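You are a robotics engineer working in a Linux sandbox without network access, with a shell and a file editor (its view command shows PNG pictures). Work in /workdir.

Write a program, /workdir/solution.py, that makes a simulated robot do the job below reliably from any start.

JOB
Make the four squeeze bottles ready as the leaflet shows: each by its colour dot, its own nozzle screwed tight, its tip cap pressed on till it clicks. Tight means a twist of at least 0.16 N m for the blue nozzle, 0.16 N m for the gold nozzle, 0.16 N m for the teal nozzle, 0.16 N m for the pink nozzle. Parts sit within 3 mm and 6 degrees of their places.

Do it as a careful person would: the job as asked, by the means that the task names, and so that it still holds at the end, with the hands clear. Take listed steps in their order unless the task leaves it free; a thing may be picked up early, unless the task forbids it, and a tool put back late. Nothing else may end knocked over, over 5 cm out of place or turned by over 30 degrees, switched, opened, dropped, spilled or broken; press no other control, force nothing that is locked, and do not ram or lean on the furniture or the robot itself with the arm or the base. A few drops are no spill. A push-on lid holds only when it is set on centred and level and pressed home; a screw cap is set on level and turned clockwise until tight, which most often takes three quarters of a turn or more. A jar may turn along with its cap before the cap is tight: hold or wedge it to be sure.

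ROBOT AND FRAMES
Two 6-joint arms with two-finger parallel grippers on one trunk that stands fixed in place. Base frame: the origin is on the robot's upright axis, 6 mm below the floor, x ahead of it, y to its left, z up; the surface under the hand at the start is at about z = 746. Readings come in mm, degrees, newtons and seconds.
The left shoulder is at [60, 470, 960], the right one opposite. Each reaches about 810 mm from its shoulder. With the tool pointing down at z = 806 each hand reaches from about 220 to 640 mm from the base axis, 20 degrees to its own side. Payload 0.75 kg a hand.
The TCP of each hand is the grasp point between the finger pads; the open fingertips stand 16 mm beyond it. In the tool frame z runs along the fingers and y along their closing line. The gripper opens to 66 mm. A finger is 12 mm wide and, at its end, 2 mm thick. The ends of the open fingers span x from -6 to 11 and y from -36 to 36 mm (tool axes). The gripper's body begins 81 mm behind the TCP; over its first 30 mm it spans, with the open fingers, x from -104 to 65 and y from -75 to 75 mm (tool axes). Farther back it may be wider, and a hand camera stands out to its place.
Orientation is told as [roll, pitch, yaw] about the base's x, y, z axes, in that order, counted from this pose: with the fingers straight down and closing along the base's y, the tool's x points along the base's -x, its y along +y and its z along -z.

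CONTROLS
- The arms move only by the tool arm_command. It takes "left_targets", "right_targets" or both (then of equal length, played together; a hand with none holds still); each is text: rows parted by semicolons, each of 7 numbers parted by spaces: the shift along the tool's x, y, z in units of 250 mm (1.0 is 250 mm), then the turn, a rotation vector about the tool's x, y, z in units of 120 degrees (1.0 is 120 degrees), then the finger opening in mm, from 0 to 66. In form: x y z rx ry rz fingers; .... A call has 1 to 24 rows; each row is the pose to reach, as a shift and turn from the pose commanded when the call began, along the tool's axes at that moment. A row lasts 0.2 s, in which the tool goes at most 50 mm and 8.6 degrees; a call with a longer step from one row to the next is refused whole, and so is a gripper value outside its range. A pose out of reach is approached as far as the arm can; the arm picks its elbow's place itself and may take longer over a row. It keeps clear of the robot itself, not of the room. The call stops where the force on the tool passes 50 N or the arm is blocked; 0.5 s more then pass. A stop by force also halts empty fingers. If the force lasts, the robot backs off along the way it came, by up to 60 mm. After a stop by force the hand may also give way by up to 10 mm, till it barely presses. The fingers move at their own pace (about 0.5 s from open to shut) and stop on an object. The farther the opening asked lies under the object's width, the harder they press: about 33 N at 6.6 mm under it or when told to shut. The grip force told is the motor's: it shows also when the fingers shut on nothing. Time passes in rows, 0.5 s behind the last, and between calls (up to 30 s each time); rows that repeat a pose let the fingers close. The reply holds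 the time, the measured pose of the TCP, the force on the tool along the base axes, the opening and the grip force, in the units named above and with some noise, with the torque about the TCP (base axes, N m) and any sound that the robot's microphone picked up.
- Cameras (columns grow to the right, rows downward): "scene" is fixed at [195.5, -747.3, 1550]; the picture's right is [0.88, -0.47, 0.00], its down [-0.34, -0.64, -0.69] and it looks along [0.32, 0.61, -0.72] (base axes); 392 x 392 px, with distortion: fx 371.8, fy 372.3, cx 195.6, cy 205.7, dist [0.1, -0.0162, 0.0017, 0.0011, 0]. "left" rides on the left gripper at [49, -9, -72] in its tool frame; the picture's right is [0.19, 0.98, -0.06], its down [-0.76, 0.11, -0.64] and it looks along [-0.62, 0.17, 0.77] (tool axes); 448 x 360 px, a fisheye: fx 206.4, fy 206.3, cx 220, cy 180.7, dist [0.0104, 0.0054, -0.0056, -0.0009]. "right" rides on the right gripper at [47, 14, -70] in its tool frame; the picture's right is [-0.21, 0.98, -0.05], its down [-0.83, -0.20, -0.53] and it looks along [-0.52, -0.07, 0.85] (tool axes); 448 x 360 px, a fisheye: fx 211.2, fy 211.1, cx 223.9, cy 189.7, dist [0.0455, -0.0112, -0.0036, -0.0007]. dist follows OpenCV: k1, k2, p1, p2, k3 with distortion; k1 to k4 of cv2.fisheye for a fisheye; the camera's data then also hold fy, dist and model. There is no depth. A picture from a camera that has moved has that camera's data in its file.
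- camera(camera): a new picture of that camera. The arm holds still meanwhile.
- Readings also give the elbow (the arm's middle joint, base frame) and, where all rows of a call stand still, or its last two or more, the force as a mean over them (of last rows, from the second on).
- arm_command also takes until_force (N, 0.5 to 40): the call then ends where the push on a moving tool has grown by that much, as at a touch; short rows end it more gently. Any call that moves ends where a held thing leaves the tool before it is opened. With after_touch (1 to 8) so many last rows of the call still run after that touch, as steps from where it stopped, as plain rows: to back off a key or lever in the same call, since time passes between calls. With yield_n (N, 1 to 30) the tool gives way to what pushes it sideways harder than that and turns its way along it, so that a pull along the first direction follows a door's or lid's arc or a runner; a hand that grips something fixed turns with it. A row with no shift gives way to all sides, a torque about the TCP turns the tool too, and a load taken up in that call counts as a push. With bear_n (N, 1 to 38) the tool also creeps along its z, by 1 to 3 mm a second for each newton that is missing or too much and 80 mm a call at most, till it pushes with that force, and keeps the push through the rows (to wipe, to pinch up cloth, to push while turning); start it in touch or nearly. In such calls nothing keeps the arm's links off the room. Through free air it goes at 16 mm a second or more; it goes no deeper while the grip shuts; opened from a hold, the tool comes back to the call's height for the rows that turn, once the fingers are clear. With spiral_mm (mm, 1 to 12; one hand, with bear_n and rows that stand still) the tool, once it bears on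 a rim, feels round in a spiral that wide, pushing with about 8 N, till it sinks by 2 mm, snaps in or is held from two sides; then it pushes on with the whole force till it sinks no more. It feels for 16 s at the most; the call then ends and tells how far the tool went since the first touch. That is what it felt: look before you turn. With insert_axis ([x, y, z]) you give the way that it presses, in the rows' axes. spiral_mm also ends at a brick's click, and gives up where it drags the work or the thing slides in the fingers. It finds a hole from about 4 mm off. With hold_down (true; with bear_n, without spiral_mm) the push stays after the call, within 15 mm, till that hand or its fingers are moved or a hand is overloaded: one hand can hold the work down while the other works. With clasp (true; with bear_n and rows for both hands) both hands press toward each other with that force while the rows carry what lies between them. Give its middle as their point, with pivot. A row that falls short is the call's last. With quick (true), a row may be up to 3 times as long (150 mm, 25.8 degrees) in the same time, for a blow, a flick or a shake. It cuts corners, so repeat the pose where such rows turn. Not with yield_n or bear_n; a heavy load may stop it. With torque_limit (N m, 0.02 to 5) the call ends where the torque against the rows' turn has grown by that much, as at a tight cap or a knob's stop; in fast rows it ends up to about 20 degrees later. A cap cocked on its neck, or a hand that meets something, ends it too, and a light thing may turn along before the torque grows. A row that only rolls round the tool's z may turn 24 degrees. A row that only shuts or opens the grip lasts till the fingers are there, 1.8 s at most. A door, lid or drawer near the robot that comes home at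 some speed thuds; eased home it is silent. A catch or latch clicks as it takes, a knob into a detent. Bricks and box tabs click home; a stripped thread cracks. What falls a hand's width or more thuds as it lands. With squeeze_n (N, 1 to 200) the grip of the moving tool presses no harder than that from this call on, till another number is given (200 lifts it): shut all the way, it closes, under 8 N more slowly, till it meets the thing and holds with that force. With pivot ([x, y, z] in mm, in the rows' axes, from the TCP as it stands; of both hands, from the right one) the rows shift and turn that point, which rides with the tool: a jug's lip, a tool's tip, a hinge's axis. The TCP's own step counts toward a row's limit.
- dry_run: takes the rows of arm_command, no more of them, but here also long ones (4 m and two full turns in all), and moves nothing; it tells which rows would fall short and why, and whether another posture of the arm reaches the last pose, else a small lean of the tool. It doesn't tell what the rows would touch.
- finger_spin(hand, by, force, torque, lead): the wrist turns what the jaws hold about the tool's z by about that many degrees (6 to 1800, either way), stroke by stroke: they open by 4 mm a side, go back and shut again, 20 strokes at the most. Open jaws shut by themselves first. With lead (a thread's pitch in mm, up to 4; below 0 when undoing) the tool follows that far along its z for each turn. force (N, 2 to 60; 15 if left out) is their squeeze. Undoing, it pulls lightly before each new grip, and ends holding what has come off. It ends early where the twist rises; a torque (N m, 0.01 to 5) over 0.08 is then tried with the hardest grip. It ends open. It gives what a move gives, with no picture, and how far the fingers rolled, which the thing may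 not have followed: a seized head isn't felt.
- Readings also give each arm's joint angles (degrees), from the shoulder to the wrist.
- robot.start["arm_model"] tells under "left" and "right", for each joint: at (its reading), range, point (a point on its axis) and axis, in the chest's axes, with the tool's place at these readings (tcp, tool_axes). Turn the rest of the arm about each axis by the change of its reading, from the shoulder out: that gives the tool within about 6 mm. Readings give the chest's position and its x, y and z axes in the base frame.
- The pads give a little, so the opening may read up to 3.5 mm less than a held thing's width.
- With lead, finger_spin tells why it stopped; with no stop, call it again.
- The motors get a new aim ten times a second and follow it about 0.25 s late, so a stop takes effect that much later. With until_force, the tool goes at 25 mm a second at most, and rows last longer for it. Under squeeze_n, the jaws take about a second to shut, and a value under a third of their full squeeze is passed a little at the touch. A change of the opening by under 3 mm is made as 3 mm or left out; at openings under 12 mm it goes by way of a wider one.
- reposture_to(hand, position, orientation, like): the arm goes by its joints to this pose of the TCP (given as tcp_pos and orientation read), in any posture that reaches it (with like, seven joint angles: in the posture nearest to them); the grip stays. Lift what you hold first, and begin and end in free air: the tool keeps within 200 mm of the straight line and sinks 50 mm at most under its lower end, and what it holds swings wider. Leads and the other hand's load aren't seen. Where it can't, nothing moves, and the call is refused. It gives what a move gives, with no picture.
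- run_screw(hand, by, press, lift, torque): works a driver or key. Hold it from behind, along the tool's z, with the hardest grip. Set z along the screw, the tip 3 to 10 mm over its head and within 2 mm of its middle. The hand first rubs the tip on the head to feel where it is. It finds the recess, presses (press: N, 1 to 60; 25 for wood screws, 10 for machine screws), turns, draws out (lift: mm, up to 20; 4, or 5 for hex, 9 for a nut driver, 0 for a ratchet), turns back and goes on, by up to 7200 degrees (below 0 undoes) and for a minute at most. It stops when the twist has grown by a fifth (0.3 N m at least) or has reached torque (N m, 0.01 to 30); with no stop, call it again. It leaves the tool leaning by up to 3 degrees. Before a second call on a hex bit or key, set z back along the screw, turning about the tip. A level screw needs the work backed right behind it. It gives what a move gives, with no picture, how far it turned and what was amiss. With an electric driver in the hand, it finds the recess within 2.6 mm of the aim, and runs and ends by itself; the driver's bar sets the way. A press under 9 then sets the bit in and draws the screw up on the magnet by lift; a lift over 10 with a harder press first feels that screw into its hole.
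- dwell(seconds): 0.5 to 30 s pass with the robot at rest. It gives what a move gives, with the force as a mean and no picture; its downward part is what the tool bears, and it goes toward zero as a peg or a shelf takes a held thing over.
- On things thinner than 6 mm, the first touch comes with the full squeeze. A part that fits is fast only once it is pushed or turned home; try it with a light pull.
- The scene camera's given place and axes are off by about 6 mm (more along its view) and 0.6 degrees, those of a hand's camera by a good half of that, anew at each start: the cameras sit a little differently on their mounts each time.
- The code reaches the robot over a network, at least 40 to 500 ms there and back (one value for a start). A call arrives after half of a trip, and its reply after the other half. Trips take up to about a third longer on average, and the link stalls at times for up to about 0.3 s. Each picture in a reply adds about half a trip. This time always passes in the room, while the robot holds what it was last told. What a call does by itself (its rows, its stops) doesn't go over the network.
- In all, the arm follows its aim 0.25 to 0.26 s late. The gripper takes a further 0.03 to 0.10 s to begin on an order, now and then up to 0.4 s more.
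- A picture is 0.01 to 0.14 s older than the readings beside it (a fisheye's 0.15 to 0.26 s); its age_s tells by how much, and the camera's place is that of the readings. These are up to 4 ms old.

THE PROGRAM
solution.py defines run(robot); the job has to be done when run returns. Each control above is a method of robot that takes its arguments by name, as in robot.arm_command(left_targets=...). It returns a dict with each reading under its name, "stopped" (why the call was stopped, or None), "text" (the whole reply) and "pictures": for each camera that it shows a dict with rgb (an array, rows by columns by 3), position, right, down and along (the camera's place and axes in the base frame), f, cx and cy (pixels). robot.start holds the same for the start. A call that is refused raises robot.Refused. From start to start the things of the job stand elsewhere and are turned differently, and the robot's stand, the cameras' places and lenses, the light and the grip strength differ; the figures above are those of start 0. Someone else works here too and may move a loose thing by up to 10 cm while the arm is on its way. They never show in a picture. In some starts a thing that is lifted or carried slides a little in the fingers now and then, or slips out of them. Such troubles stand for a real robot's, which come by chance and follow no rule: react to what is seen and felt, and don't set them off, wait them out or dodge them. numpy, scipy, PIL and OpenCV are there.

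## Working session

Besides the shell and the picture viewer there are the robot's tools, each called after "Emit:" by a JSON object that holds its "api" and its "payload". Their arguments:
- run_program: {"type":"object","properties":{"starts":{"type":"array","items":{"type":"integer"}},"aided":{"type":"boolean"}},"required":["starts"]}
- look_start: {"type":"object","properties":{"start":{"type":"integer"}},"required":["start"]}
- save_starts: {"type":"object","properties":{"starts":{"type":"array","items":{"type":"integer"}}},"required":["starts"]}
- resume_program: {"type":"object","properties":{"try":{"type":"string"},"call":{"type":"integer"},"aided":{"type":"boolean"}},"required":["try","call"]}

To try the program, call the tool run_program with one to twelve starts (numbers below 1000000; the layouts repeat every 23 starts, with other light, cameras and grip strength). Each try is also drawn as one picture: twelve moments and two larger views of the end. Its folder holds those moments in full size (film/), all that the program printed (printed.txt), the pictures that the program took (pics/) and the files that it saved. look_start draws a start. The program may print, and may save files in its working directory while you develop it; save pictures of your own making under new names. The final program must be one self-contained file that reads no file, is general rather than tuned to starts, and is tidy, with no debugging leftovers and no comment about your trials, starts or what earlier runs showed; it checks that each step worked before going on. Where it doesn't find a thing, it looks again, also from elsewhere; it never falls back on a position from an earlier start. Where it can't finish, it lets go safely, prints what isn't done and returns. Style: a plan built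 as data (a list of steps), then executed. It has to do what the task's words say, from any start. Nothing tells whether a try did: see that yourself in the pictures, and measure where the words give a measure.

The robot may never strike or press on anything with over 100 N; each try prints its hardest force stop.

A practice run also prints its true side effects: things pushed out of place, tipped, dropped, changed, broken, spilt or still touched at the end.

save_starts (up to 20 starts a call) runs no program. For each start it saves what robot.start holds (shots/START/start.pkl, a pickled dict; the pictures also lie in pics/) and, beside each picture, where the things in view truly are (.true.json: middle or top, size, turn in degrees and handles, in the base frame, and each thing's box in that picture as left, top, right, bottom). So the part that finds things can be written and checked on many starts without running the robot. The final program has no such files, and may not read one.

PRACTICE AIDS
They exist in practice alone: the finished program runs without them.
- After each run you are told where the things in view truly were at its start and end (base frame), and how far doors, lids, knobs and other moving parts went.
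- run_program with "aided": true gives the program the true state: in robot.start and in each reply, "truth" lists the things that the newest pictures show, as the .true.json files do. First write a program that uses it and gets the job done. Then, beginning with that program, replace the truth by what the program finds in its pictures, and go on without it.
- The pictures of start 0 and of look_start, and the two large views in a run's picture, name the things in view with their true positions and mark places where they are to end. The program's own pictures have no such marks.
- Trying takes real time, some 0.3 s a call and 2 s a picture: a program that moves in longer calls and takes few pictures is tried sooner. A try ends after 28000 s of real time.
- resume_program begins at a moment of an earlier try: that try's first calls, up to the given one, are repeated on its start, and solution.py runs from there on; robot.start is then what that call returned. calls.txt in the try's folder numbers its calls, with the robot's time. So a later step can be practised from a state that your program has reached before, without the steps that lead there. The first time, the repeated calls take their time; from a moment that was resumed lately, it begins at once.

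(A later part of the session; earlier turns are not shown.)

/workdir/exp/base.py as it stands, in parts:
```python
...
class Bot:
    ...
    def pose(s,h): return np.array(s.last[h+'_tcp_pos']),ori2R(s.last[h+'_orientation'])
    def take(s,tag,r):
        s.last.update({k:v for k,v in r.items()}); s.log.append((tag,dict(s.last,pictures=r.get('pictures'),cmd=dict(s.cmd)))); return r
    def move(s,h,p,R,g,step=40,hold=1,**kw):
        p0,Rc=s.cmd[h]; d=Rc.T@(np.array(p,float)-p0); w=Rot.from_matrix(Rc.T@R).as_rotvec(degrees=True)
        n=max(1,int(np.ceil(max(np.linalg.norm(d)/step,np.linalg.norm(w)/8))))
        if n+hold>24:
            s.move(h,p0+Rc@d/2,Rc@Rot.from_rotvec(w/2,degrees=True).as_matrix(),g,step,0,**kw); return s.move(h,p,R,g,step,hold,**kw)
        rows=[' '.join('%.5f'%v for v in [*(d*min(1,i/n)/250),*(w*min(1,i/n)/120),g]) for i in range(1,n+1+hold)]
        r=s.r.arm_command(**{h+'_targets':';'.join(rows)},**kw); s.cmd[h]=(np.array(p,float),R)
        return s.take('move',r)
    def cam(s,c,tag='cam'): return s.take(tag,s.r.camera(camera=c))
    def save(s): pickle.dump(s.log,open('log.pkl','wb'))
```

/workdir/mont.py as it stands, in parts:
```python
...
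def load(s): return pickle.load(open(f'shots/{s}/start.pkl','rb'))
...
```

View /workdir/v/a.png

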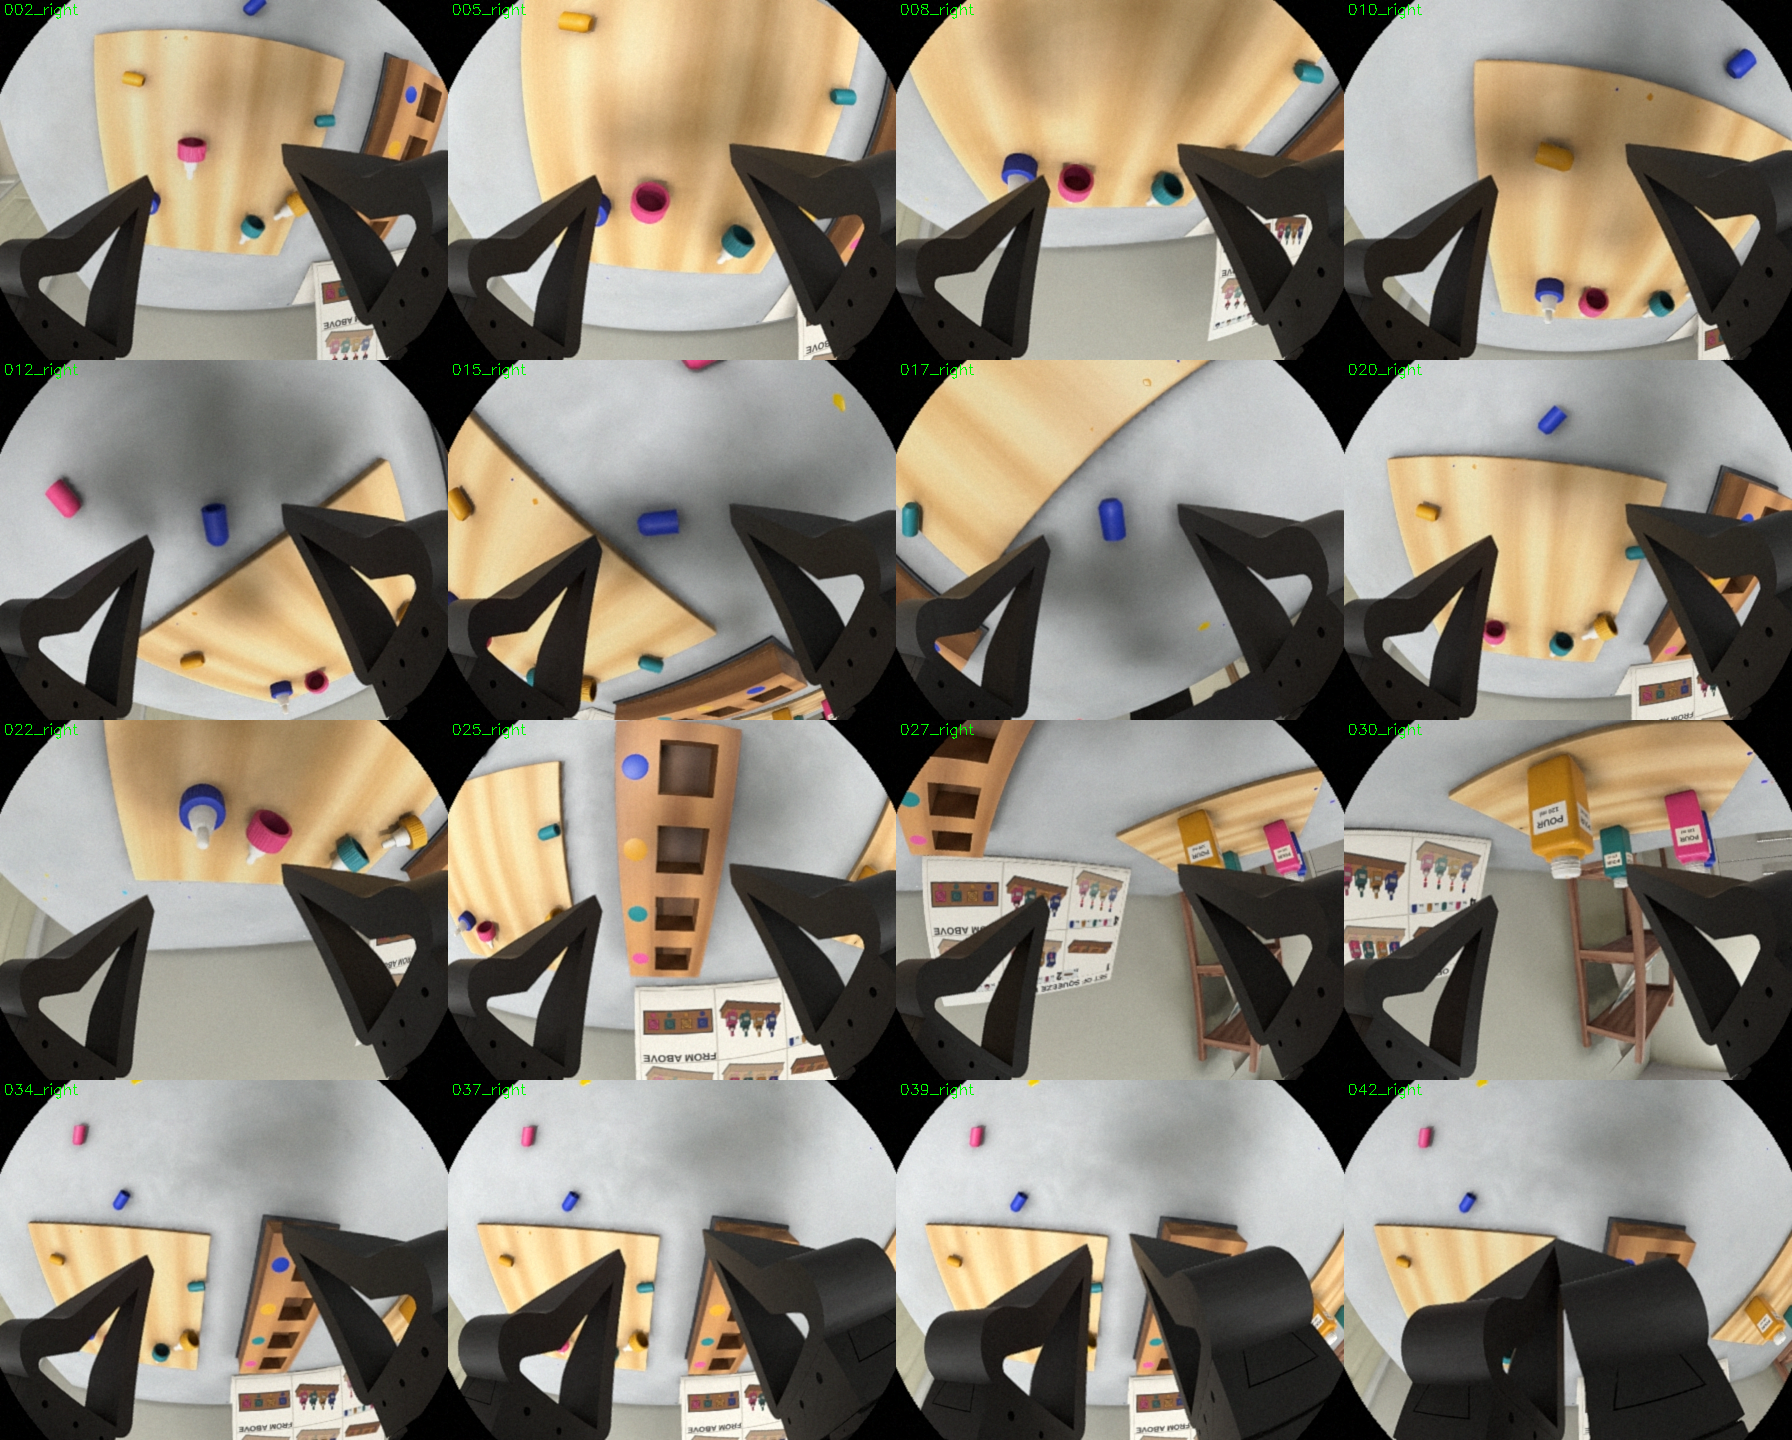

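View /workdir/runs/004_start0/film.png

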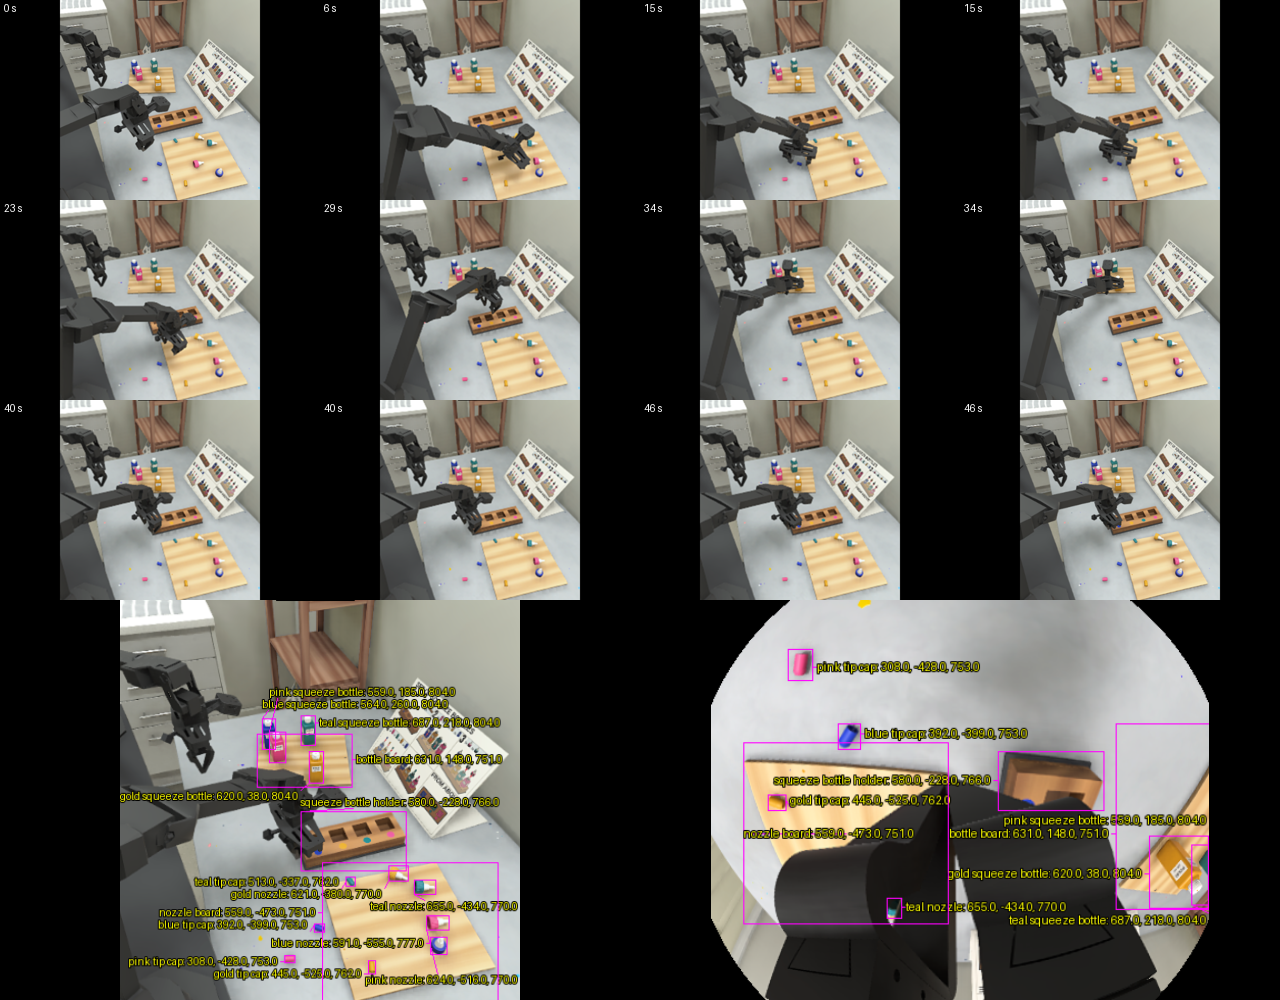

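```bash
cd /workdir; cat > exp/m2.py <<'E'
import pickle,cv2,numpy as np
from scipy.spatial.transform import Rotation as Rot
R0=np.diag([-1.,1,-1])
ims=[]
for s in range(40):
    d=pickle.load(open(f'shots/{s}/start.pkl','rb'))
    out=[]
    for h in ('left','right'):
        p=d['pictures'][h]; R=Rot.from_euler('xyz',d[h+'_orientation'],degrees=True).as_matrix()@R0
        out.append('%s %s %s f%.0f'%(np.round(R.T@(p['position']-d[h+'_tcp_pos'])),np.round(R.T@p['along'],2),np.round(R.T@p['right'],2),p['f']))
    if s<14: print(s,*out,d['pictures']['scene']['position'])
    im=cv2.resize(d['pictures']['right']['rgb'][:,:,::-1],None,fx=.6,fy=.6,interpolation=cv2.INTER_AREA); cv2.putText(im,str(s),(5,20),0,0.6,(0,0,255),2); ims.append(im)
cv2.imwrite('v/a.png',np.vstack([np.hstack(ims[i*6:i*6+6]) for i in range(6)]))
E
python3 exp/m2.py
```

```text
0 [ 50.  -8. -72.] [-0.62  0.17  0.77] [ 0.19  0.98 -0.06] f206 [ 47.  14. -69.] [-0.52 -0.07  0.85] [-0.21  0.98 -0.05] f211 [ 195.5 -747.3 1550. ]
1 [ 54. -12. -72.] [-0.55  0.09  0.83] [0.21 0.98 0.03] f199 [ 48.  15. -71.] [-0.54 -0.09  0.84] [-0.15  0.99  0.02] f209 [ 269.5 -165.2 1816. ]
2 [ 51.  -7. -73.] [-0.53  0.09  0.84] [ 0.16  0.99 -0.01] f231 [ 50.  11. -69.] [-0.63 -0.16  0.76] [-0.25  0.97 -0.01] f220 [  65.8 -374.2 2187.3]
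3 [ 49. -11. -72.] [-0.63  0.13  0.77] [0.26 0.96 0.05] f213 [ 51.  13. -68.] [-0.61 -0.15  0.78] [-0.28  0.96 -0.03] f221 [  -81.1 -1207.9  1186.8]
4 [ 56. -19. -73.] [-0.52  0.11  0.85] [0.2  0.98 0.  ] f200 [ 50.  12. -69.] [-0.63 -0.14  0.76] [-0.3   0.95 -0.08] f217 [  60.2 -736.6 1772. ]
5 [ 50.  -9. -69.] [-0.62  0.19  0.76] [0.33 0.94 0.04] f218 [ 51.  11. -67.] [-0.64 -0.16  0.75] [-0.21  0.98  0.02] f198 [ -80.1 -934.5 1108.1]
6 [ 52. -12. -72.] [-0.62  0.19  0.76] [0.32 0.95 0.02] f207 [ 45.   9. -67.] [-0.59 -0.16  0.8 ] [-0.28  0.96 -0.01] f196 [ 157.5 -862.  1225.5]
7 [ 53. -16. -72.] [-0.55  0.09  0.83] [0.25 0.97 0.06] f215 [ 49.  10. -69.] [-0.62 -0.11  0.78] [-0.24  0.97 -0.06] f211 [ -68.7 -842.8 1287.4]
8 [ 52. -18. -72.] [-0.56  0.16  0.81] [0.31 0.95 0.03] f217 [ 54.  10. -72.] [-0.53 -0.09  0.84] [-0.25  0.97 -0.06] f213 [ 259.5  336.3 1816.2]
9 [ 55.  -8. -70.] [-0.57  0.18  0.8 ] [ 0.22  0.97 -0.06] f201 [ 48.  11. -67.] [-0.6  -0.21  0.77] [-0.29  0.96  0.03] f220 [  62.7 -755.7 1191.5]
10 [ 49.  -9. -67.] [-0.56  0.21  0.8 ] [0.37 0.93 0.01] f212 [ 56.  15. -73.] [-0.61 -0.22  0.76] [-0.26  0.96  0.07] f203 [ 346.4 -468.  1667.7]
11 [ 54.  -8. -68.] [-0.53  0.1   0.84] [0.3  0.95 0.07] f211 [ 53.  12. -67.] [-0.59 -0.19  0.78] [-0.28  0.96  0.01] f198 [   65.3 -1241.4  1287.5]
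12 [ 52. -14. -70.] [-0.62  0.12  0.78] [0.22 0.97 0.03] f221 [ 52.   8. -67.] [-0.65 -0.14  0.75] [-0.2   0.98  0.01] f213 [ 242.1 -693.1 1414.4]
13 [ 55. -20. -72.] [-0.58  0.09  0.81] [0.24 0.97 0.07] f215 [ 57.  13. -71.] [-0.52 -0.09  0.85] [-0.26  0.97 -0.05] f204 [ 138.4 -885.6 1190.2]
```

View /workdir/v/a.png

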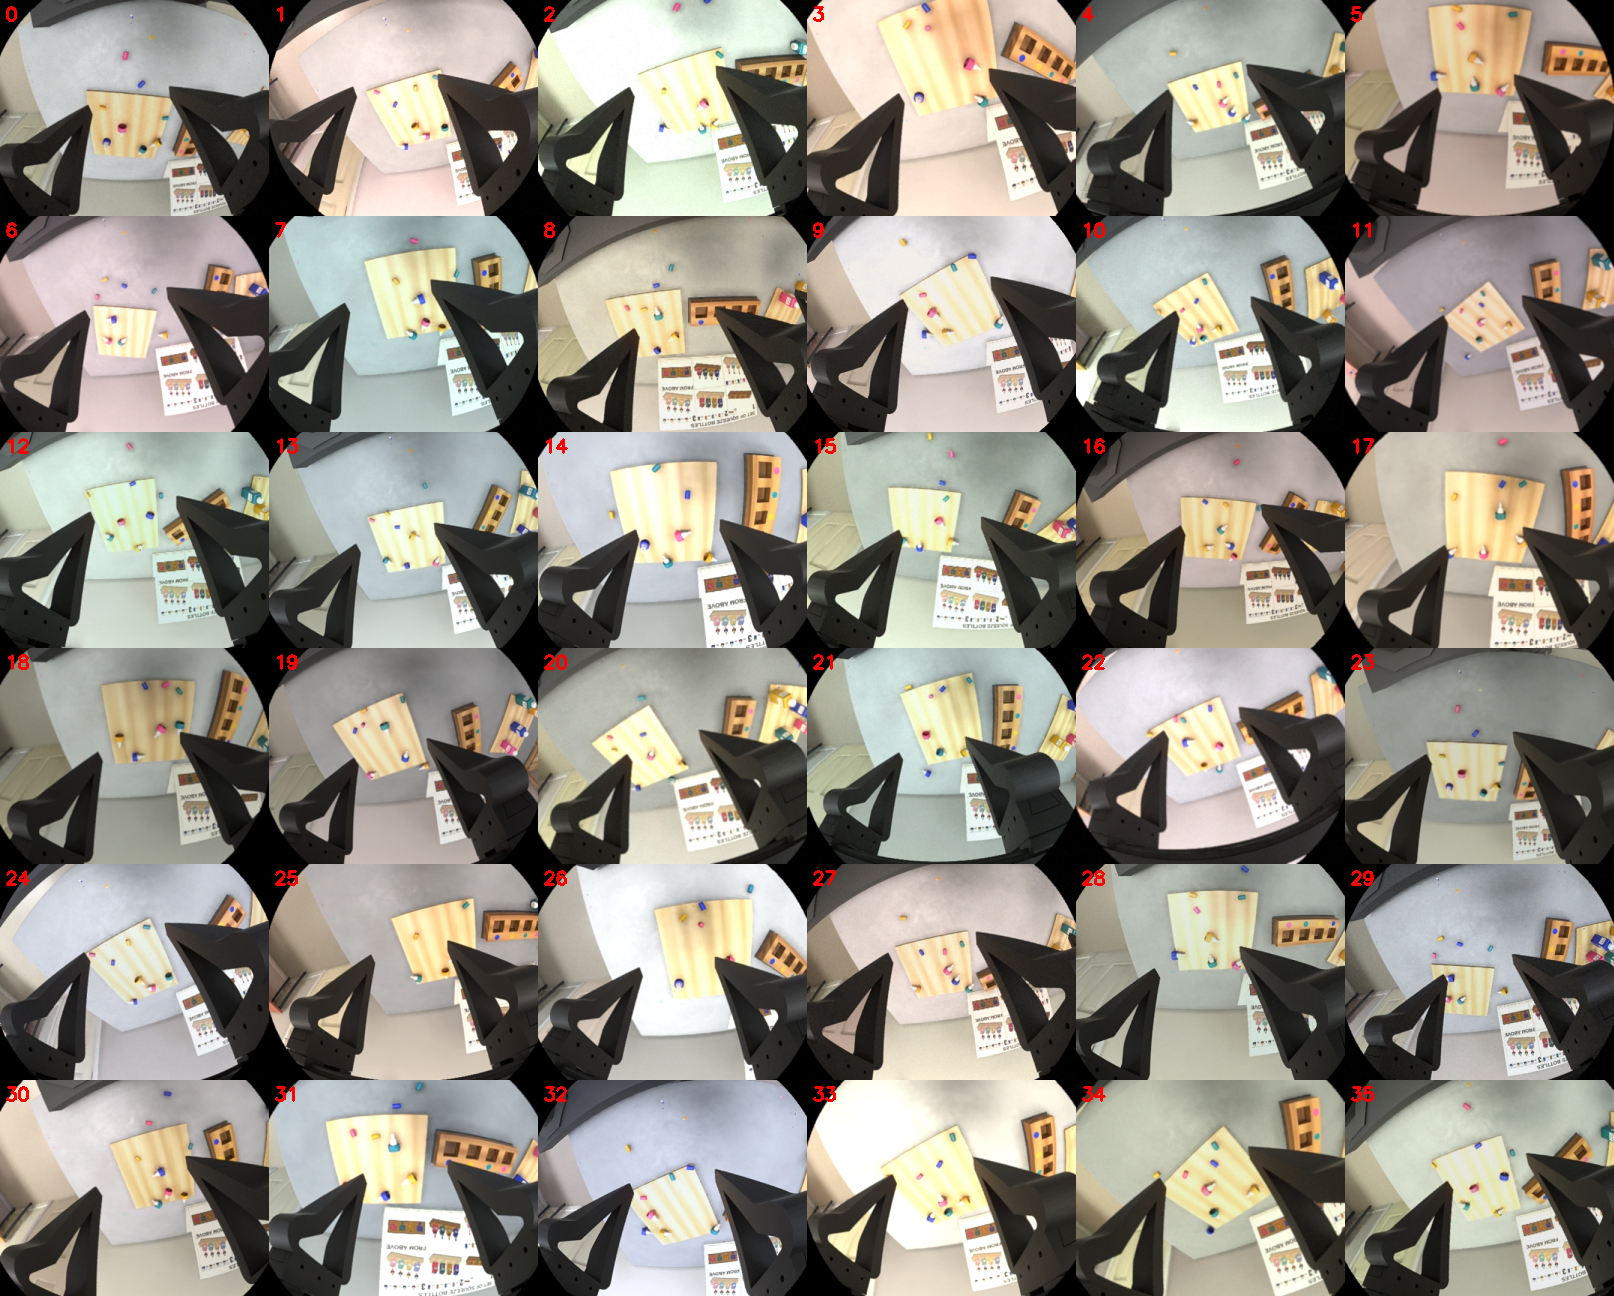

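```bash
cd /workdir; cat >> exp/base.py <<'E'
SIDE={'left':-1.,'right':1.}
L1=np.hypot(300,59.55);A1=np.arctan2(59.55,300);L2=300.;L3=199.7
def Rz(a): c,s=np.cos(a),np.sin(a); return np.array([[c,-s,0],[s,c,0],[0,0,1.]])
def Ry(a): c,s=np.cos(a),np.sin(a); return np.array([[c,0,s],[0,1.,0],[-s,0,c]])
def SH(h): return np.array([60,-470*SIDE[h],959.9])
def fk(h,q):
    B=Rz(q[0]); e=SH(h)+B@Ry(q[1]+A1)[:,2]*L1; F=B@Ry(q[1]+q[2]); w=e+F[:,2]*L2
    R=F@Rz(q[3])@Ry(q[4])@Rz(q[5]); return w+R[:,2]*L3,R
def ik(h,p,R):
    w=p-R[:,2]*L3-SH(h); d=np.linalg.norm(w)
    if d>L1+L2: return None
    q0=np.arctan2(w[1],w[0]); b=np.arccos((d*d-L1*L1-L2*L2)/(2*L1*L2))
    u=np.arctan2(np.hypot(w[0],w[1]),w[2])-np.arctan2(L2*np.sin(b),L1+L2*np.cos(b))
    M=(Rz(q0)@Ry(u+b)).T@R
    return np.array([q0,u-A1,b+A1,np.arctan2(M[1,2],M[0,2]),np.arccos(M[2,2]),np.arctan2(M[2,1],-M[2,0])])
def qread(h,r):
    q=np.radians(r[h+'_joint angles'])[[0,1,3,4,5,6]]; q[[0,3,5]]*=SIDE[h]; return q
E
cat exp/base.py > solution.py; cat >> solution.py <<'E'
def run(robot):
    b=Bot(robot); np.set_printoptions(precision=2,suppress=True,linewidth=200)
    for h in ('right',):
        p,R=b.pose(h); b.cmd[h]=(p,R0)
        P=np.array([500,-330*SIDE[h],930.]); b.move(h,P,R0,66)
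        q0=ik(h,P,R0)
        def show(tag,r): print(tag,np.degrees(qread(h,r)-q0),np.array(r[h+'_tcp_pos'])-fk(h,qread(h,r))[0],r[h+'_contact_force'],r[h+'_ft_torque'],r['t'])
        for d in [-3,-2,-1,0,1,2,3,2.8,2.6,2.4,2.2,2,1.7,1.4,1,.5,0,-1,-2,-3,-2.8,-2.6,-2.4,-2.2,-2,-1.5,-1,0]:
            r=b.move(h,*fk(h,q0+np.radians(d)*np.array([1,1,-1,1,1,1])),66,hold=0); show('%5.1f'%d,r)
        for t in (.5,1,2,5,10):
            r=b.take('dw',robot.dwell(seconds=t)); show('dwell',r)
    b.save()
E
```

```text
(no output)
```

Emit:
{"api": "run_program", "payload": {"starts": [5], "aided": true}}

```text
start 5: the program ran to its end; ended at 47 s after 34 calls; force stops 0; side effects: none; picture: runs/005_start5/film.png
truly, at the start (base frame, mm): squeeze bottle holder middle [467.0, -100.0, 769.0], turned -93.0 degrees; blue squeeze bottle middle [509.0, 341.0, 807.0], turned -178.0 degrees; gold squeeze bottle middle [608.0, 135.0, 807.0], turned 152.0 degrees; teal squeeze bottle middle [407.0, 131.0, 797.0], turned -53.0 degrees; pink squeeze bottle middle [549.0, 200.0, 807.0], turned 22.0 degrees; blue nozzle middle [462.0, -557.0, 773.0], turned 78.0 degrees; gold nozzle middle [437.0, -435.0, 773.0], turned 49.0 degrees; teal nozzle middle [508.0, -457.0, 773.0], turned -179.0 degrees; pink nozzle middle [543.0, -369.0, 773.0], turned 131.0 degrees; blue tip cap middle [257.0, -300.0, 755.0], turned 39.0 degrees; gold tip cap middle [297.0, -454.0, 765.0], turned 66.0 degrees; teal tip cap middle [334.0, -327.0, 765.0], turned -98.0 degrees; pink tip cap middle [341.0, -457.0, 765.0], turned 34.0 degrees; nozzle board middle [428.0, -430.0, 754.0], turned -103.0 degrees; bottle board middle [576.0, 216.0, 754.0], turned -118.0 degrees
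truly, at the end (base frame, mm): squeeze bottle holder middle [467.0, -100.0, 769.0], turned -93.0 degrees; blue squeeze bottle middle [509.0, 341.0, 807.0], turned -178.0 degrees; gold squeeze bottle middle [608.0, 135.0, 807.0], turned 152.0 degrees; teal squeeze bottle middle [407.0, 131.0, 797.0], turned -53.0 degrees; pink squeeze bottle middle [549.0, 200.0, 807.0], turned 22.0 degrees; blue nozzle middle [462.0, -557.0, 773.0], turned 78.0 degrees; gold nozzle middle [437.0, -435.0, 773.0], turned 49.0 degrees; teal nozzle middle [508.0, -457.0, 773.0], turned -179.0 degrees; pink nozzle middle [543.0, -369.0, 773.0], turned 131.0 degrees; blue tip cap middle [257.0, -300.0, 755.0], turned 39.0 degrees; gold tip cap middle [297.0, -454.0, 765.0], turned 66.0 degrees; teal tip cap middle [334.0, -327.0, 765.0], turned -98.0 degrees; pink tip cap middle [341.0, -457.0, 765.0], turned 34.0 degrees; nozzle board middle [428.0, -430.0, 754.0], turned -103.0 degrees; bottle rack leaflet middle [754.0, -173.0, 882.0], turned -104.0 degrees; bottle board middle [576.0, 216.0, 754.0], turned -118.0 degrees
.4, 1.0] [0.01, 0.23, -0.03] 10.1
  2.2 [ 2.35  2.83 -2.84  2.3   2.81  2.15] [ 0.4  -0.02 -0.01] [6.3, 2.4, 2.7] [0.0, 0.22, -0.04] 10.9
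  2.0 [ 2.15  2.83 -2.64  2.3   2.71  1.85] [ 0.42 -0.39 -0.02] [6.8, 2.2, 1.4] [0.02, 0.11, -0.01] 11.8
  1.7 [ 1.85  2.83 -2.14  1.9   2.31  1.75] [ 0.54  0.24 -0.08] [9.4, 3.8, 1.3] [0.03, 0.21, -0.06] 12.6
  1.4 [ 1.55  2.83 -2.14  1.9   2.31  1.35] [ 0.61 -0.19  0.02] [4.5, 1.7, 0.2] [0.07, 0.0, -0.07] 13.4
  1.0 [ 1.15  2.83 -1.64  1.4   1.61  1.15] [-0.06 -0.41 -0.39] [9.6, 4.3, -0.7] [0.03, 0.13, -0.05] 14.2
  0.5 [ 0.75  2.73 -1.44  0.5   1.41  0.65] [-0.15  0.3  -0.15] [13.5, 4.4, -0.6] [-0.03, 0.24, -0.02] 15.1
  0.0 [ 0.25  2.33 -0.84  0.    0.81  0.35] [-0.24  0.13  0.23] [13.8, 5.0, -0.4] [0.01, 0.24, -0.04] 15.9
 -1.0 [-0.75  1.23  0.16 -0.8   0.01 -0.75] [ 0.24  0.2  -0.06] [12.7, 4.5, 0.2] [0.01, 0.22, -0.07] 16.7
 -2.0 [-1.95  0.43  0.96 -1.6  -1.09 -2.15] [-0.08 -0.18 -0.22] [13.4, 4.0, 0.0] [-0.04, 0.2, -0.04] 17.6
 -3.0 [-2.85 -0.77  2.16 -2.7  -2.39 -3.15] [-0.13  0.28 -0.49] [12.4, 2.9, 0.5] [-0.01, 0.22, -0.07] 18.4
 -2.8 [-2.85 -0.87  2.36 -2.7  -2.49 -3.15] [ 0.06  0.13 -0.19] [9.4, 2.9, -0.5] [0.01, 0.17, -0.04] 19.2
 -2.6 [-2.65 -0.87  2.36 -2.7  -2.19 -2.95] [ 0.14  0.46 -0.07] [3.0, -0.1, -3.0] [0.1, -0.22, 0.0] 20.1
 -2.4 [-2.35 -0.87  2.36 -2.4  -2.19 -2.65] [ 0.    0.18 -0.23] [2.4, 1.3, -4.0] [-0.03, -0.2, 0.01] 21.0
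 -2.2 [-2.15 -0.87  2.36 -2.3  -1.99 -2.55] [ 0.06 -0.1  -0.31] [0.6, 0.8, -1.9] [0.03, -0.01, -0.01] 21.8
 -2.0 [-2.15 -0.87  2.16 -2.2  -1.49 -2.25] [ 0.06  0.4  -0.19] [-4.3, -1.9, -4.3] [0.0, -0.26, 0.06] 22.6
 -1.5 [-1.65 -0.87  1.96 -1.6  -1.39 -1.95] [ 0.21 -0.34  0.07] [-6.8, -2.6, -3.2] [-0.01, -0.21, 0.06] 23.6
 -1.0 [-1.25 -0.87  1.66 -1.1  -0.99 -1.25] [ 0.44 -0.03  0.2 ] [-8.4, -2.4, -2.4] [-0.02, -0.26, 0.04] 24.4
  0.0 [-0.25 -0.37  0.46 -0.1   0.11 -0.65] [ 0.34 -0.12  0.51] [-11.6, -3.9, -2.3] [-0.01, -0.22, 0.03] 25.2
dwell [-0.25 -0.37  0.36 -0.1   0.11 -0.65] [-0.03 -0.07 -0.2 ] [-11.3, -4.1, -1.6] [-0.01, -0.22, 0.07] 26.4
dwell [-0.25 -0.37  0.36 -0.1   0.11 -0.65] [-0.03 -0.07 -0.1 ] [-12.0, -3.4, -1.8] [-0.04, -0.25, 0.05] 28.0
dwell [-0.25 -0.37  0.36 -0.1   0.11 -0.65] [-0.03 -0.07 -0.1 ] [-11.9, -3.6, -1.9] [0.03, -0.22, 0.01] 30.6
dwell [-0.25 -0.37  0.36 -0.1   0.11 -0.65] [-0.03 -0.07 -0.1 ] [-11.1, -4.0, -1.6] [-0.02, -0.22, 0.04] 36.2
dwell [-0.25 -0.37  0.36 -0.1   0.11 -0.65] [-0.03  0.03 -0.1 ] [-11.3, -4.1, -1.7] [-0.01, -0.24, 0.05] 46.9
```

```bash
cd /workdir; head -11 runs/005_start5/printed.txt
```

```text
 -3.0 [-2.85 -0.97  2.36 -2.5  -2.09 -3.15] [-0.08 -0.45  0.36] [13.2, 2.6, 0.5] [0.07, 0.2, -0.05] 2.6
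 -2.0 [-2.15 -1.27  2.26 -2.2  -1.49 -2.15] [-0.08 -0.22 -0.38] [-5.7, -1.5, -3.8] [-0.01, -0.25, 0.03] 3.5
 -1.0 [-1.15 -1.27  1.06 -1.3  -0.49 -1.45] [ 0.11  0.15 -0.13] [-10.7, -3.7, -1.7] [-0.01, -0.21, 0.05] 4.3
  0.0 [-0.05 -0.17  0.06 -0.3   0.51 -0.25] [-0.13 -0.25 -0.21] [-10.7, -4.0, -1.1] [-0.01, -0.22, 0.05] 5.1
  1.0 [ 1.05  0.83 -0.84  0.7   1.51  1.05] [-0.01 -0.27 -0.23] [-12.1, -3.5, -2.2] [-0.05, -0.21, 0.05] 6.0
  2.0 [ 2.05  1.73 -1.54  1.6   2.21  1.75] [0.24 0.22 0.62] [-10.6, -4.4, -2.5] [0.03, -0.19, 0.02] 6.8
  3.0 [ 2.95  2.83 -2.74  2.8   3.41  2.95] [0.26 0.04 0.39] [-12.3, -5.0, -0.6] [-0.01, -0.2, 0.03] 7.6
  2.8 [ 2.95  2.83 -2.84  2.8   3.51  2.85] [0.13 0.28 0.08] [-8.1, -1.7, -0.2] [-0.13, 0.12, 0.0] 8.4
  2.6 [ 2.75  2.83 -2.84  2.8   3.31  2.75] [0.38 0.04 0.02] [-2.4, -0.3, 1.0] [0.03, 0.21, -0.05] 9.3
  2.4 [ 2.45  2.83 -2.84  2.7   3.21  2.55] [ 0.05  0.5  -0.14] [-2.5, -0.4, 1.0] [0.01, 0.23, -0.03] 10.1
  2.2 [ 2.35  2.83 -2.84  2.3   2.81  2.15] [ 0.4  -0.02 -0.01] [6.3, 2.4, 2.7] [0.0, 0.22, -0.04] 10.9
```

```bash
cd /workdir; cat >> exp/base.py <<'E'
def toolR(az,tilt,roll): return Rz(np.radians(az))@Ry(-np.radians(tilt))@Rz(np.radians(roll))@R0
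def safe_move(b,h,p,R,g=66):
    p0,Rc=b.cmd[h]
    return b.move(h,p,R,g)
E
cat exp/base.py > solution.py; cat >> solution.py <<'E'
def run(robot):
    b=Bot(robot); rng=np.random.default_rng(1)
    T={t['name']:t for t in robot.start['truth']}; H=np.array(T['squeeze bottle holder']['centre'])
    for h in SIDE: b.cmd[h]=(b.pose(h)[0],R0)
    for h in SIDE: b.move(h,[330,-470*SIDE[h],1020],R0,66)
    b.cam('scene')
    for h in SIDE:
        s=-SIDE[h]
        for p,R in [([430,450*s,1000],toolR(0,10,0)),([500,380*s,980],toolR(-10*s,30,0)),([400,230*s,980],toolR(-30*s,10,0)),([500,200*s,980],toolR(-30*s,30,0)),([480,20*s,980],toolR(-40*s,35,0))]:
            b.move(h,p,R,66); b.cam(h,'survey')
        n=0
        for it in range(20000):
            p=H+[rng.uniform(-170,20),rng.uniform(-130,130),rng.uniform(130,230)]
            az=np.degrees(np.arctan2(*(p-SH(h))[[1,0]]))
            da=rng.uniform(-50,50)
            R=toolR(az+da,rng.uniform(0,50),rng.uniform(-80,80)-da)
            q=ik(h,p,R)
            if q is None or q[2]<np.radians(25) or abs(q[3])>1.3 or q[4]<.3 or p[0]>560: continue
            c=R.T@(H-(p+R@[50,0,-70])); c/=np.linalg.norm(c)
            if abs(c[1])>.3 or not -.4<c[0]<.1: continue
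            b.move(h,p,R,66); b.cam(h,'view'); n+=1
            if n==18: break
        b.move(h,[330,-470*SIDE[h],1020],R0,66)
        for g in (66,45,25,8):
            b.move(h,[330,-470*SIDE[h],1020],R0,g,hold=2); b.cam(h,'fingers')
        b.move(h,[330,-470*SIDE[h],1020],R0,66)
    b.save()
E
```

```text
(no output)
```

Emit:
{"api": "run_program", "payload": {"starts": [8,12,20], "aided": true}}

```text
start 8: the program ran to its end; ended at 150 s after 115 calls; force stops 0; side effects: none; picture: runs/006_start8/film.png
truly, at the start (base frame, mm): squeeze bottle holder middle [487.0, -2.0, 765.0], turned 78.0 degrees; blue squeeze bottle middle [601.0, 192.0, 803.0], turned -123.0 degrees; gold squeeze bottle middle [457.0, 384.0, 793.0], turned 133.0 degrees; teal squeeze bottle middle [730.0, 369.0, 803.0], turned 126.0 degrees; pink squeeze bottle middle [489.0, 273.0, 803.0], turned -107.0 degrees; blue nozzle middle [591.0, -301.0, 770.0], turned -65.0 degrees; gold nozzle middle [543.0, -214.0, 770.0], turned -65.0 degrees; teal nozzle middle [428.0, -234.0, 770.0], turned 176.0 degrees; pink nozzle middle [539.0, -415.0, 770.0], turned -52.0 degrees; blue tip cap middle [344.0, -211.0, 752.0], turned -93.0 degrees; gold tip cap middle [407.0, -275.0, 762.0], turned -127.0 degrees; teal tip cap middle [303.0, -152.0, 752.0], turned -32.0 degrees; pink tip cap middle [385.0, -329.0, 762.0], turned -15.0 degrees; nozzle board middle [490.0, -292.0, 751.0], turned -99.0 degrees
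truly, at the end (base frame, mm): squeeze bottle holder middle [487.0, -2.0, 765.0], turned 78.0 degrees; blue squeeze bottle middle [601.0, 192.0, 803.0], turned -123.0 degrees; gold squeeze bottle middle [457.0, 384.0, 793.0], turned 133.0 degrees; teal squeeze bottle middle [730.0, 369.0, 803.0], turned 126.0 degrees; pink squeeze bottle middle [489.0, 273.0, 803.0], turned -107.0 degrees; blue nozzle middle [591.0, -301.0, 770.0], turned -65.0 degrees; gold nozzle middle [543.0, -214.0, 770.0], turned -65.0 degrees; teal nozzle middle [428.0, -234.0, 770.0], turned 176.0 degrees; pink nozzle middle [539.0, -415.0, 770.0], turned -52.0 degrees; blue tip cap middle [344.0, -211.0, 752.0], turned -93.0 degrees; gold tip cap middle [407.0, -275.0, 762.0], turned -127.0 degrees; teal tip cap middle [303.0, -152.0, 752.0], turned -32.0 degrees; pink tip cap middle [385.0, -329.0, 762.0], turned -15.0 degrees; nozzle board middle [490.0, -292.0, 751.0], turned -99.0 degrees; bottle board middle [623.0, 301.0, 751.0], turned -115.0 degrees

start 12: the program ran to its end; ended at 154 s after 115 calls; force stops 0; side effects: none; picture: runs/006_start12/film.png
truly, at the start (base frame, mm): squeeze bottle holder middle [532.0, 26.0, 763.0], turned 123.0 degrees; blue squeeze bottle middle [641.0, 309.0, 800.0], turned -171.0 degrees; gold squeeze bottle middle [514.0, 327.0, 800.0], turned -156.0 degrees; teal squeeze bottle middle [441.0, 238.0, 791.0], turned -174.0 degrees; pink squeeze bottle middle [416.0, 464.0, 800.0], turned 15.0 degrees; blue nozzle middle [497.0, -161.0, 767.0], turned -25.0 degrees; gold nozzle middle [630.0, -214.0, 767.0], turned 118.0 degrees; teal nozzle middle [548.0, -331.0, 767.0], turned -141.0 degrees; pink nozzle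 middle [506.0, -261.0, 767.0], turned 9.0 degrees; blue tip cap middle [366.0, -195.0, 759.0], turned 150.0 degrees; gold tip cap middle [371.0, -352.0, 759.0], turned 63.0 degrees; teal tip cap middle [425.0, -108.0, 750.0], turned 4.0 degrees; pink tip cap middle [253.0, -184.0, 750.0], turned -155.0 degrees; nozzle board middle [505.0, -244.0, 748.0], turned -92.0 degrees; bottle board middle [530.0, 373.0, 748.0], turned -93.0 degrees
truly, at the end (base frame, mm): squeeze bottle holder middle [532.0, 26.0, 763.0], turned 123.0 degrees; blue squeeze bottle middle [641.0, 309.0, 800.0], turned -171.0 degrees; gold squeeze bottle middle [514.0, 327.0, 800.0], turned -156.0 degrees; teal squeeze bottle middle [441.0, 238.0, 791.0], turned -174.0 degrees; pink squeeze bottle middle [416.0, 464.0, 800.0], turned 15.0 degrees; blue nozzle middle [497.0, -161.0, 767.0], turned -25.0 degrees; gold nozzle middle [630.0, -214.0, 767.0], turned 118.0 degrees; teal nozzle middle [548.0, -331.0, 767.0], turned -141.0 degrees; blue tip cap middle [366.0, -195.0, 759.0], turned 150.0 degrees; gold tip cap middle [371.0, -352.0, 759.0], turned 63.0 degrees; teal tip cap middle [425.0, -108.0, 750.0], turned 4.0 degrees; pink tip cap middle [253.0, -184.0, 750.0], turned -155.0 degrees; bottle board middle [530.0, 373.0, 748.0], turned -93.0 degrees; nozzle board middle [505.0, -244.0, 748.0], turned -92.0 degrees

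start 20: the program ran to its end; ended at 143 s after 115 calls; force stops 0; side effects: none; picture: runs/006_start20/film.png
truly, at the start (base frame, mm): squeeze bottle holder middle [525.0, 68.0, 764.0], turned 169.0 degrees; blue squeeze bottle middle [464.0, 352.0, 801.0], turned -113.0 degrees; gold squeeze bottle middle [405.0, 231.0, 801.0], turned -69.0 degrees; teal squeeze bottle middle [570.0, 286.0, 801.0], turned 110.0 degrees; pink squeeze bottle middle [547.0, 399.0, 801.0], turned -14.0 degrees; blue nozzle middle [673.0, -390.0, 768.0], turned -102.0 degrees; gold nozzle middle [602.0, -158.0, 768.0], turned -55.0 degrees; teal nozzle middle [680.0, -215.0, 768.0], turned 32.0 degrees; pink nozzle middle [508.0, -242.0, 768.0], turned 145.0 degrees; blue tip cap middle [431.0, -243.0, 760.0], turned 172.0 degrees; gold tip cap middle [454.0, -371.0, 760.0], turned 143.0 degrees; teal tip cap middle [321.0, -205.0, 750.0], turned -99.0 degrees; pink tip cap middle [403.0, -358.0, 760.0], turned 122.0 degrees; nozzle board middle [522.0, -287.0, 749.0], turned -78.0 degrees
truly, at the end (base frame, mm): squeeze bottle holder middle [525.0, 68.0, 764.0], turned 169.0 degrees; blue squeeze bottle middle [464.0, 352.0, 801.0], turned -113.0 degrees; gold squeeze bottle middle [405.0, 231.0, 801.0], turned -69.0 degrees; teal squeeze bottle middle [570.0, 286.0, 801.0], turned 110.0 degrees; pink squeeze bottle middle [547.0, 399.0, 801.0], turned -14.0 degrees; blue nozzle middle [673.0, -390.0, 768.0], turned -102.0 degrees; gold nozzle middle [602.0, -158.0, 768.0], turned -55.0 degrees; teal nozzle middle [680.0, -215.0, 768.0], turned 32.0 degrees; pink nozzle middle [508.0, -242.0, 768.0], turned 145.0 degrees; blue tip cap middle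 [431.0, -243.0, 760.0], turned 172.0 degrees; gold tip cap middle [454.0, -371.0, 760.0], turned 143.0 degrees; teal tip cap middle [321.0, -205.0, 750.0], turned -99.0 degrees; pink tip cap middle [403.0, -358.0, 760.0], turned 122.0 degrees; bottle board middle [532.0, 328.0, 749.0], turned -97.0 degrees; nozzle board middle [522.0, -287.0, 749.0], turned -78.0 degrees
```

```bash
cd /workdir; cat > exp/vis.py <<'E'
import sys; sys.path.insert(0,'/workdir/exp')
from base import *
import cv2
np.set_printoptions(precision=2,suppress=True,linewidth=200)
class Cam:
    def __init__(s,p):
        s.rgb=p['rgb']; s.pos=np.array(p['position'],float); R=np.array([p['right'],p['down'],p['along']]).T
        u,_,v=np.linalg.svd(R); s.R=u@v; s.f=np.array([p['f'],p['fy']]); s.c=np.array([p['cx'],p['cy']]); s.k=np.array(p['dist']); s.fish=p['model']=='fisheye'
    def pc(s,X):
        if not s.fish:
            K=np.array([[s.f[0],0,s.c[0]],[0,s.f[1],s.c[1]],[0,0,1]]); return cv2.projectPoints(X.reshape(-1,3),np.zeros(3),np.zeros(3),K,s.k)[0].reshape(X.shape[:-1]+(2,))
        r=np.hypot(X[...,0],X[...,1])+1e-9; t=np.arctan2(r,X[...,2]); t2=t*t; k=s.k
        d=t*(1+t2*(k[0]+t2*(k[1]+t2*(k[2]+t2*k[3]))))
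        return X[...,:2]*(d/r)[...,None]*s.f+s.c
    def proj(s,P): return s.pc((np.asarray(P,float)-s.pos)@s.R)
    def ray(s,uv):
        m=(np.asarray(uv,float)-s.c)/s.f; d=np.linalg.norm(m,axis=-1)+1e-9; t=d.copy(); k=s.k
        for i in range(8):
            t2=t*t; t=d/(1+t2*(k[0]+t2*(k[1]+t2*(k[2]+t2*k[3]))))
        return np.concatenate([m*(np.sin(t)/d)[...,None],np.cos(t)[...,None]],-1)@s.R.T
    def sample(s,P):
        uv=s.proj(P).astype(np.float32); return cv2.remap(s.rgb,uv[...,0],uv[...,1],cv2.INTER_CUBIC)
def load(run): return pickle.load(open(f'/workdir/runs/{run}/log.pkl','rb'))
def show(name,ims,cols):
    ims=list(ims)
    while len(ims)%cols: ims.append(ims[0]*0)
    cv2.imwrite(f'/workdir/v/{name}.png',np.vstack([np.hstack(ims[i:i+cols]) for i in range(0,len(ims),cols)])[:,:,::-1])
def truths(L):
    T={}
    for tag,r in L:
        for t in r.get('truth') or []: T.setdefault(t['name'],t)
    return T
E
cat > exp/t1.py <<'E'
from vis import *
L=load('006_start8'); T=truths(L); print(T.get('bottle rack leaflet'), truths(load('005_start5')).get('bottle rack leaflet'))
V=[list(r['pictures'].values())[0] for tag,r in L if tag=='view']
H=np.array(T['squeeze bottle holder']['centre'])
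V.sort(key=lambda p:np.linalg.norm(p['position']-H))
show('a',[cv2.resize(p['rgb'],None,fx=1.7,fy=1.7,interpolation=cv2.INTER_CUBIC) for p in V[:4]],2)
E
python3 exp/t1.py
```

```text
{'name': 'bottle rack leaflet', 'centre': [799.0, -125.0, 883.0], 'size': [436.0, 200.0, 275.0], 'yaw': -105.0, 'tilt': 0, 'foot_top_z': [746.0, 1021.0]} {'name': 'bottle rack leaflet', 'centre': [754.0, -173.0, 882.0], 'size': [421.0, 193.0, 266.0], 'yaw': -104.0, 'tilt': 0, 'foot_top_z': [749.0, 1015.0]}
```

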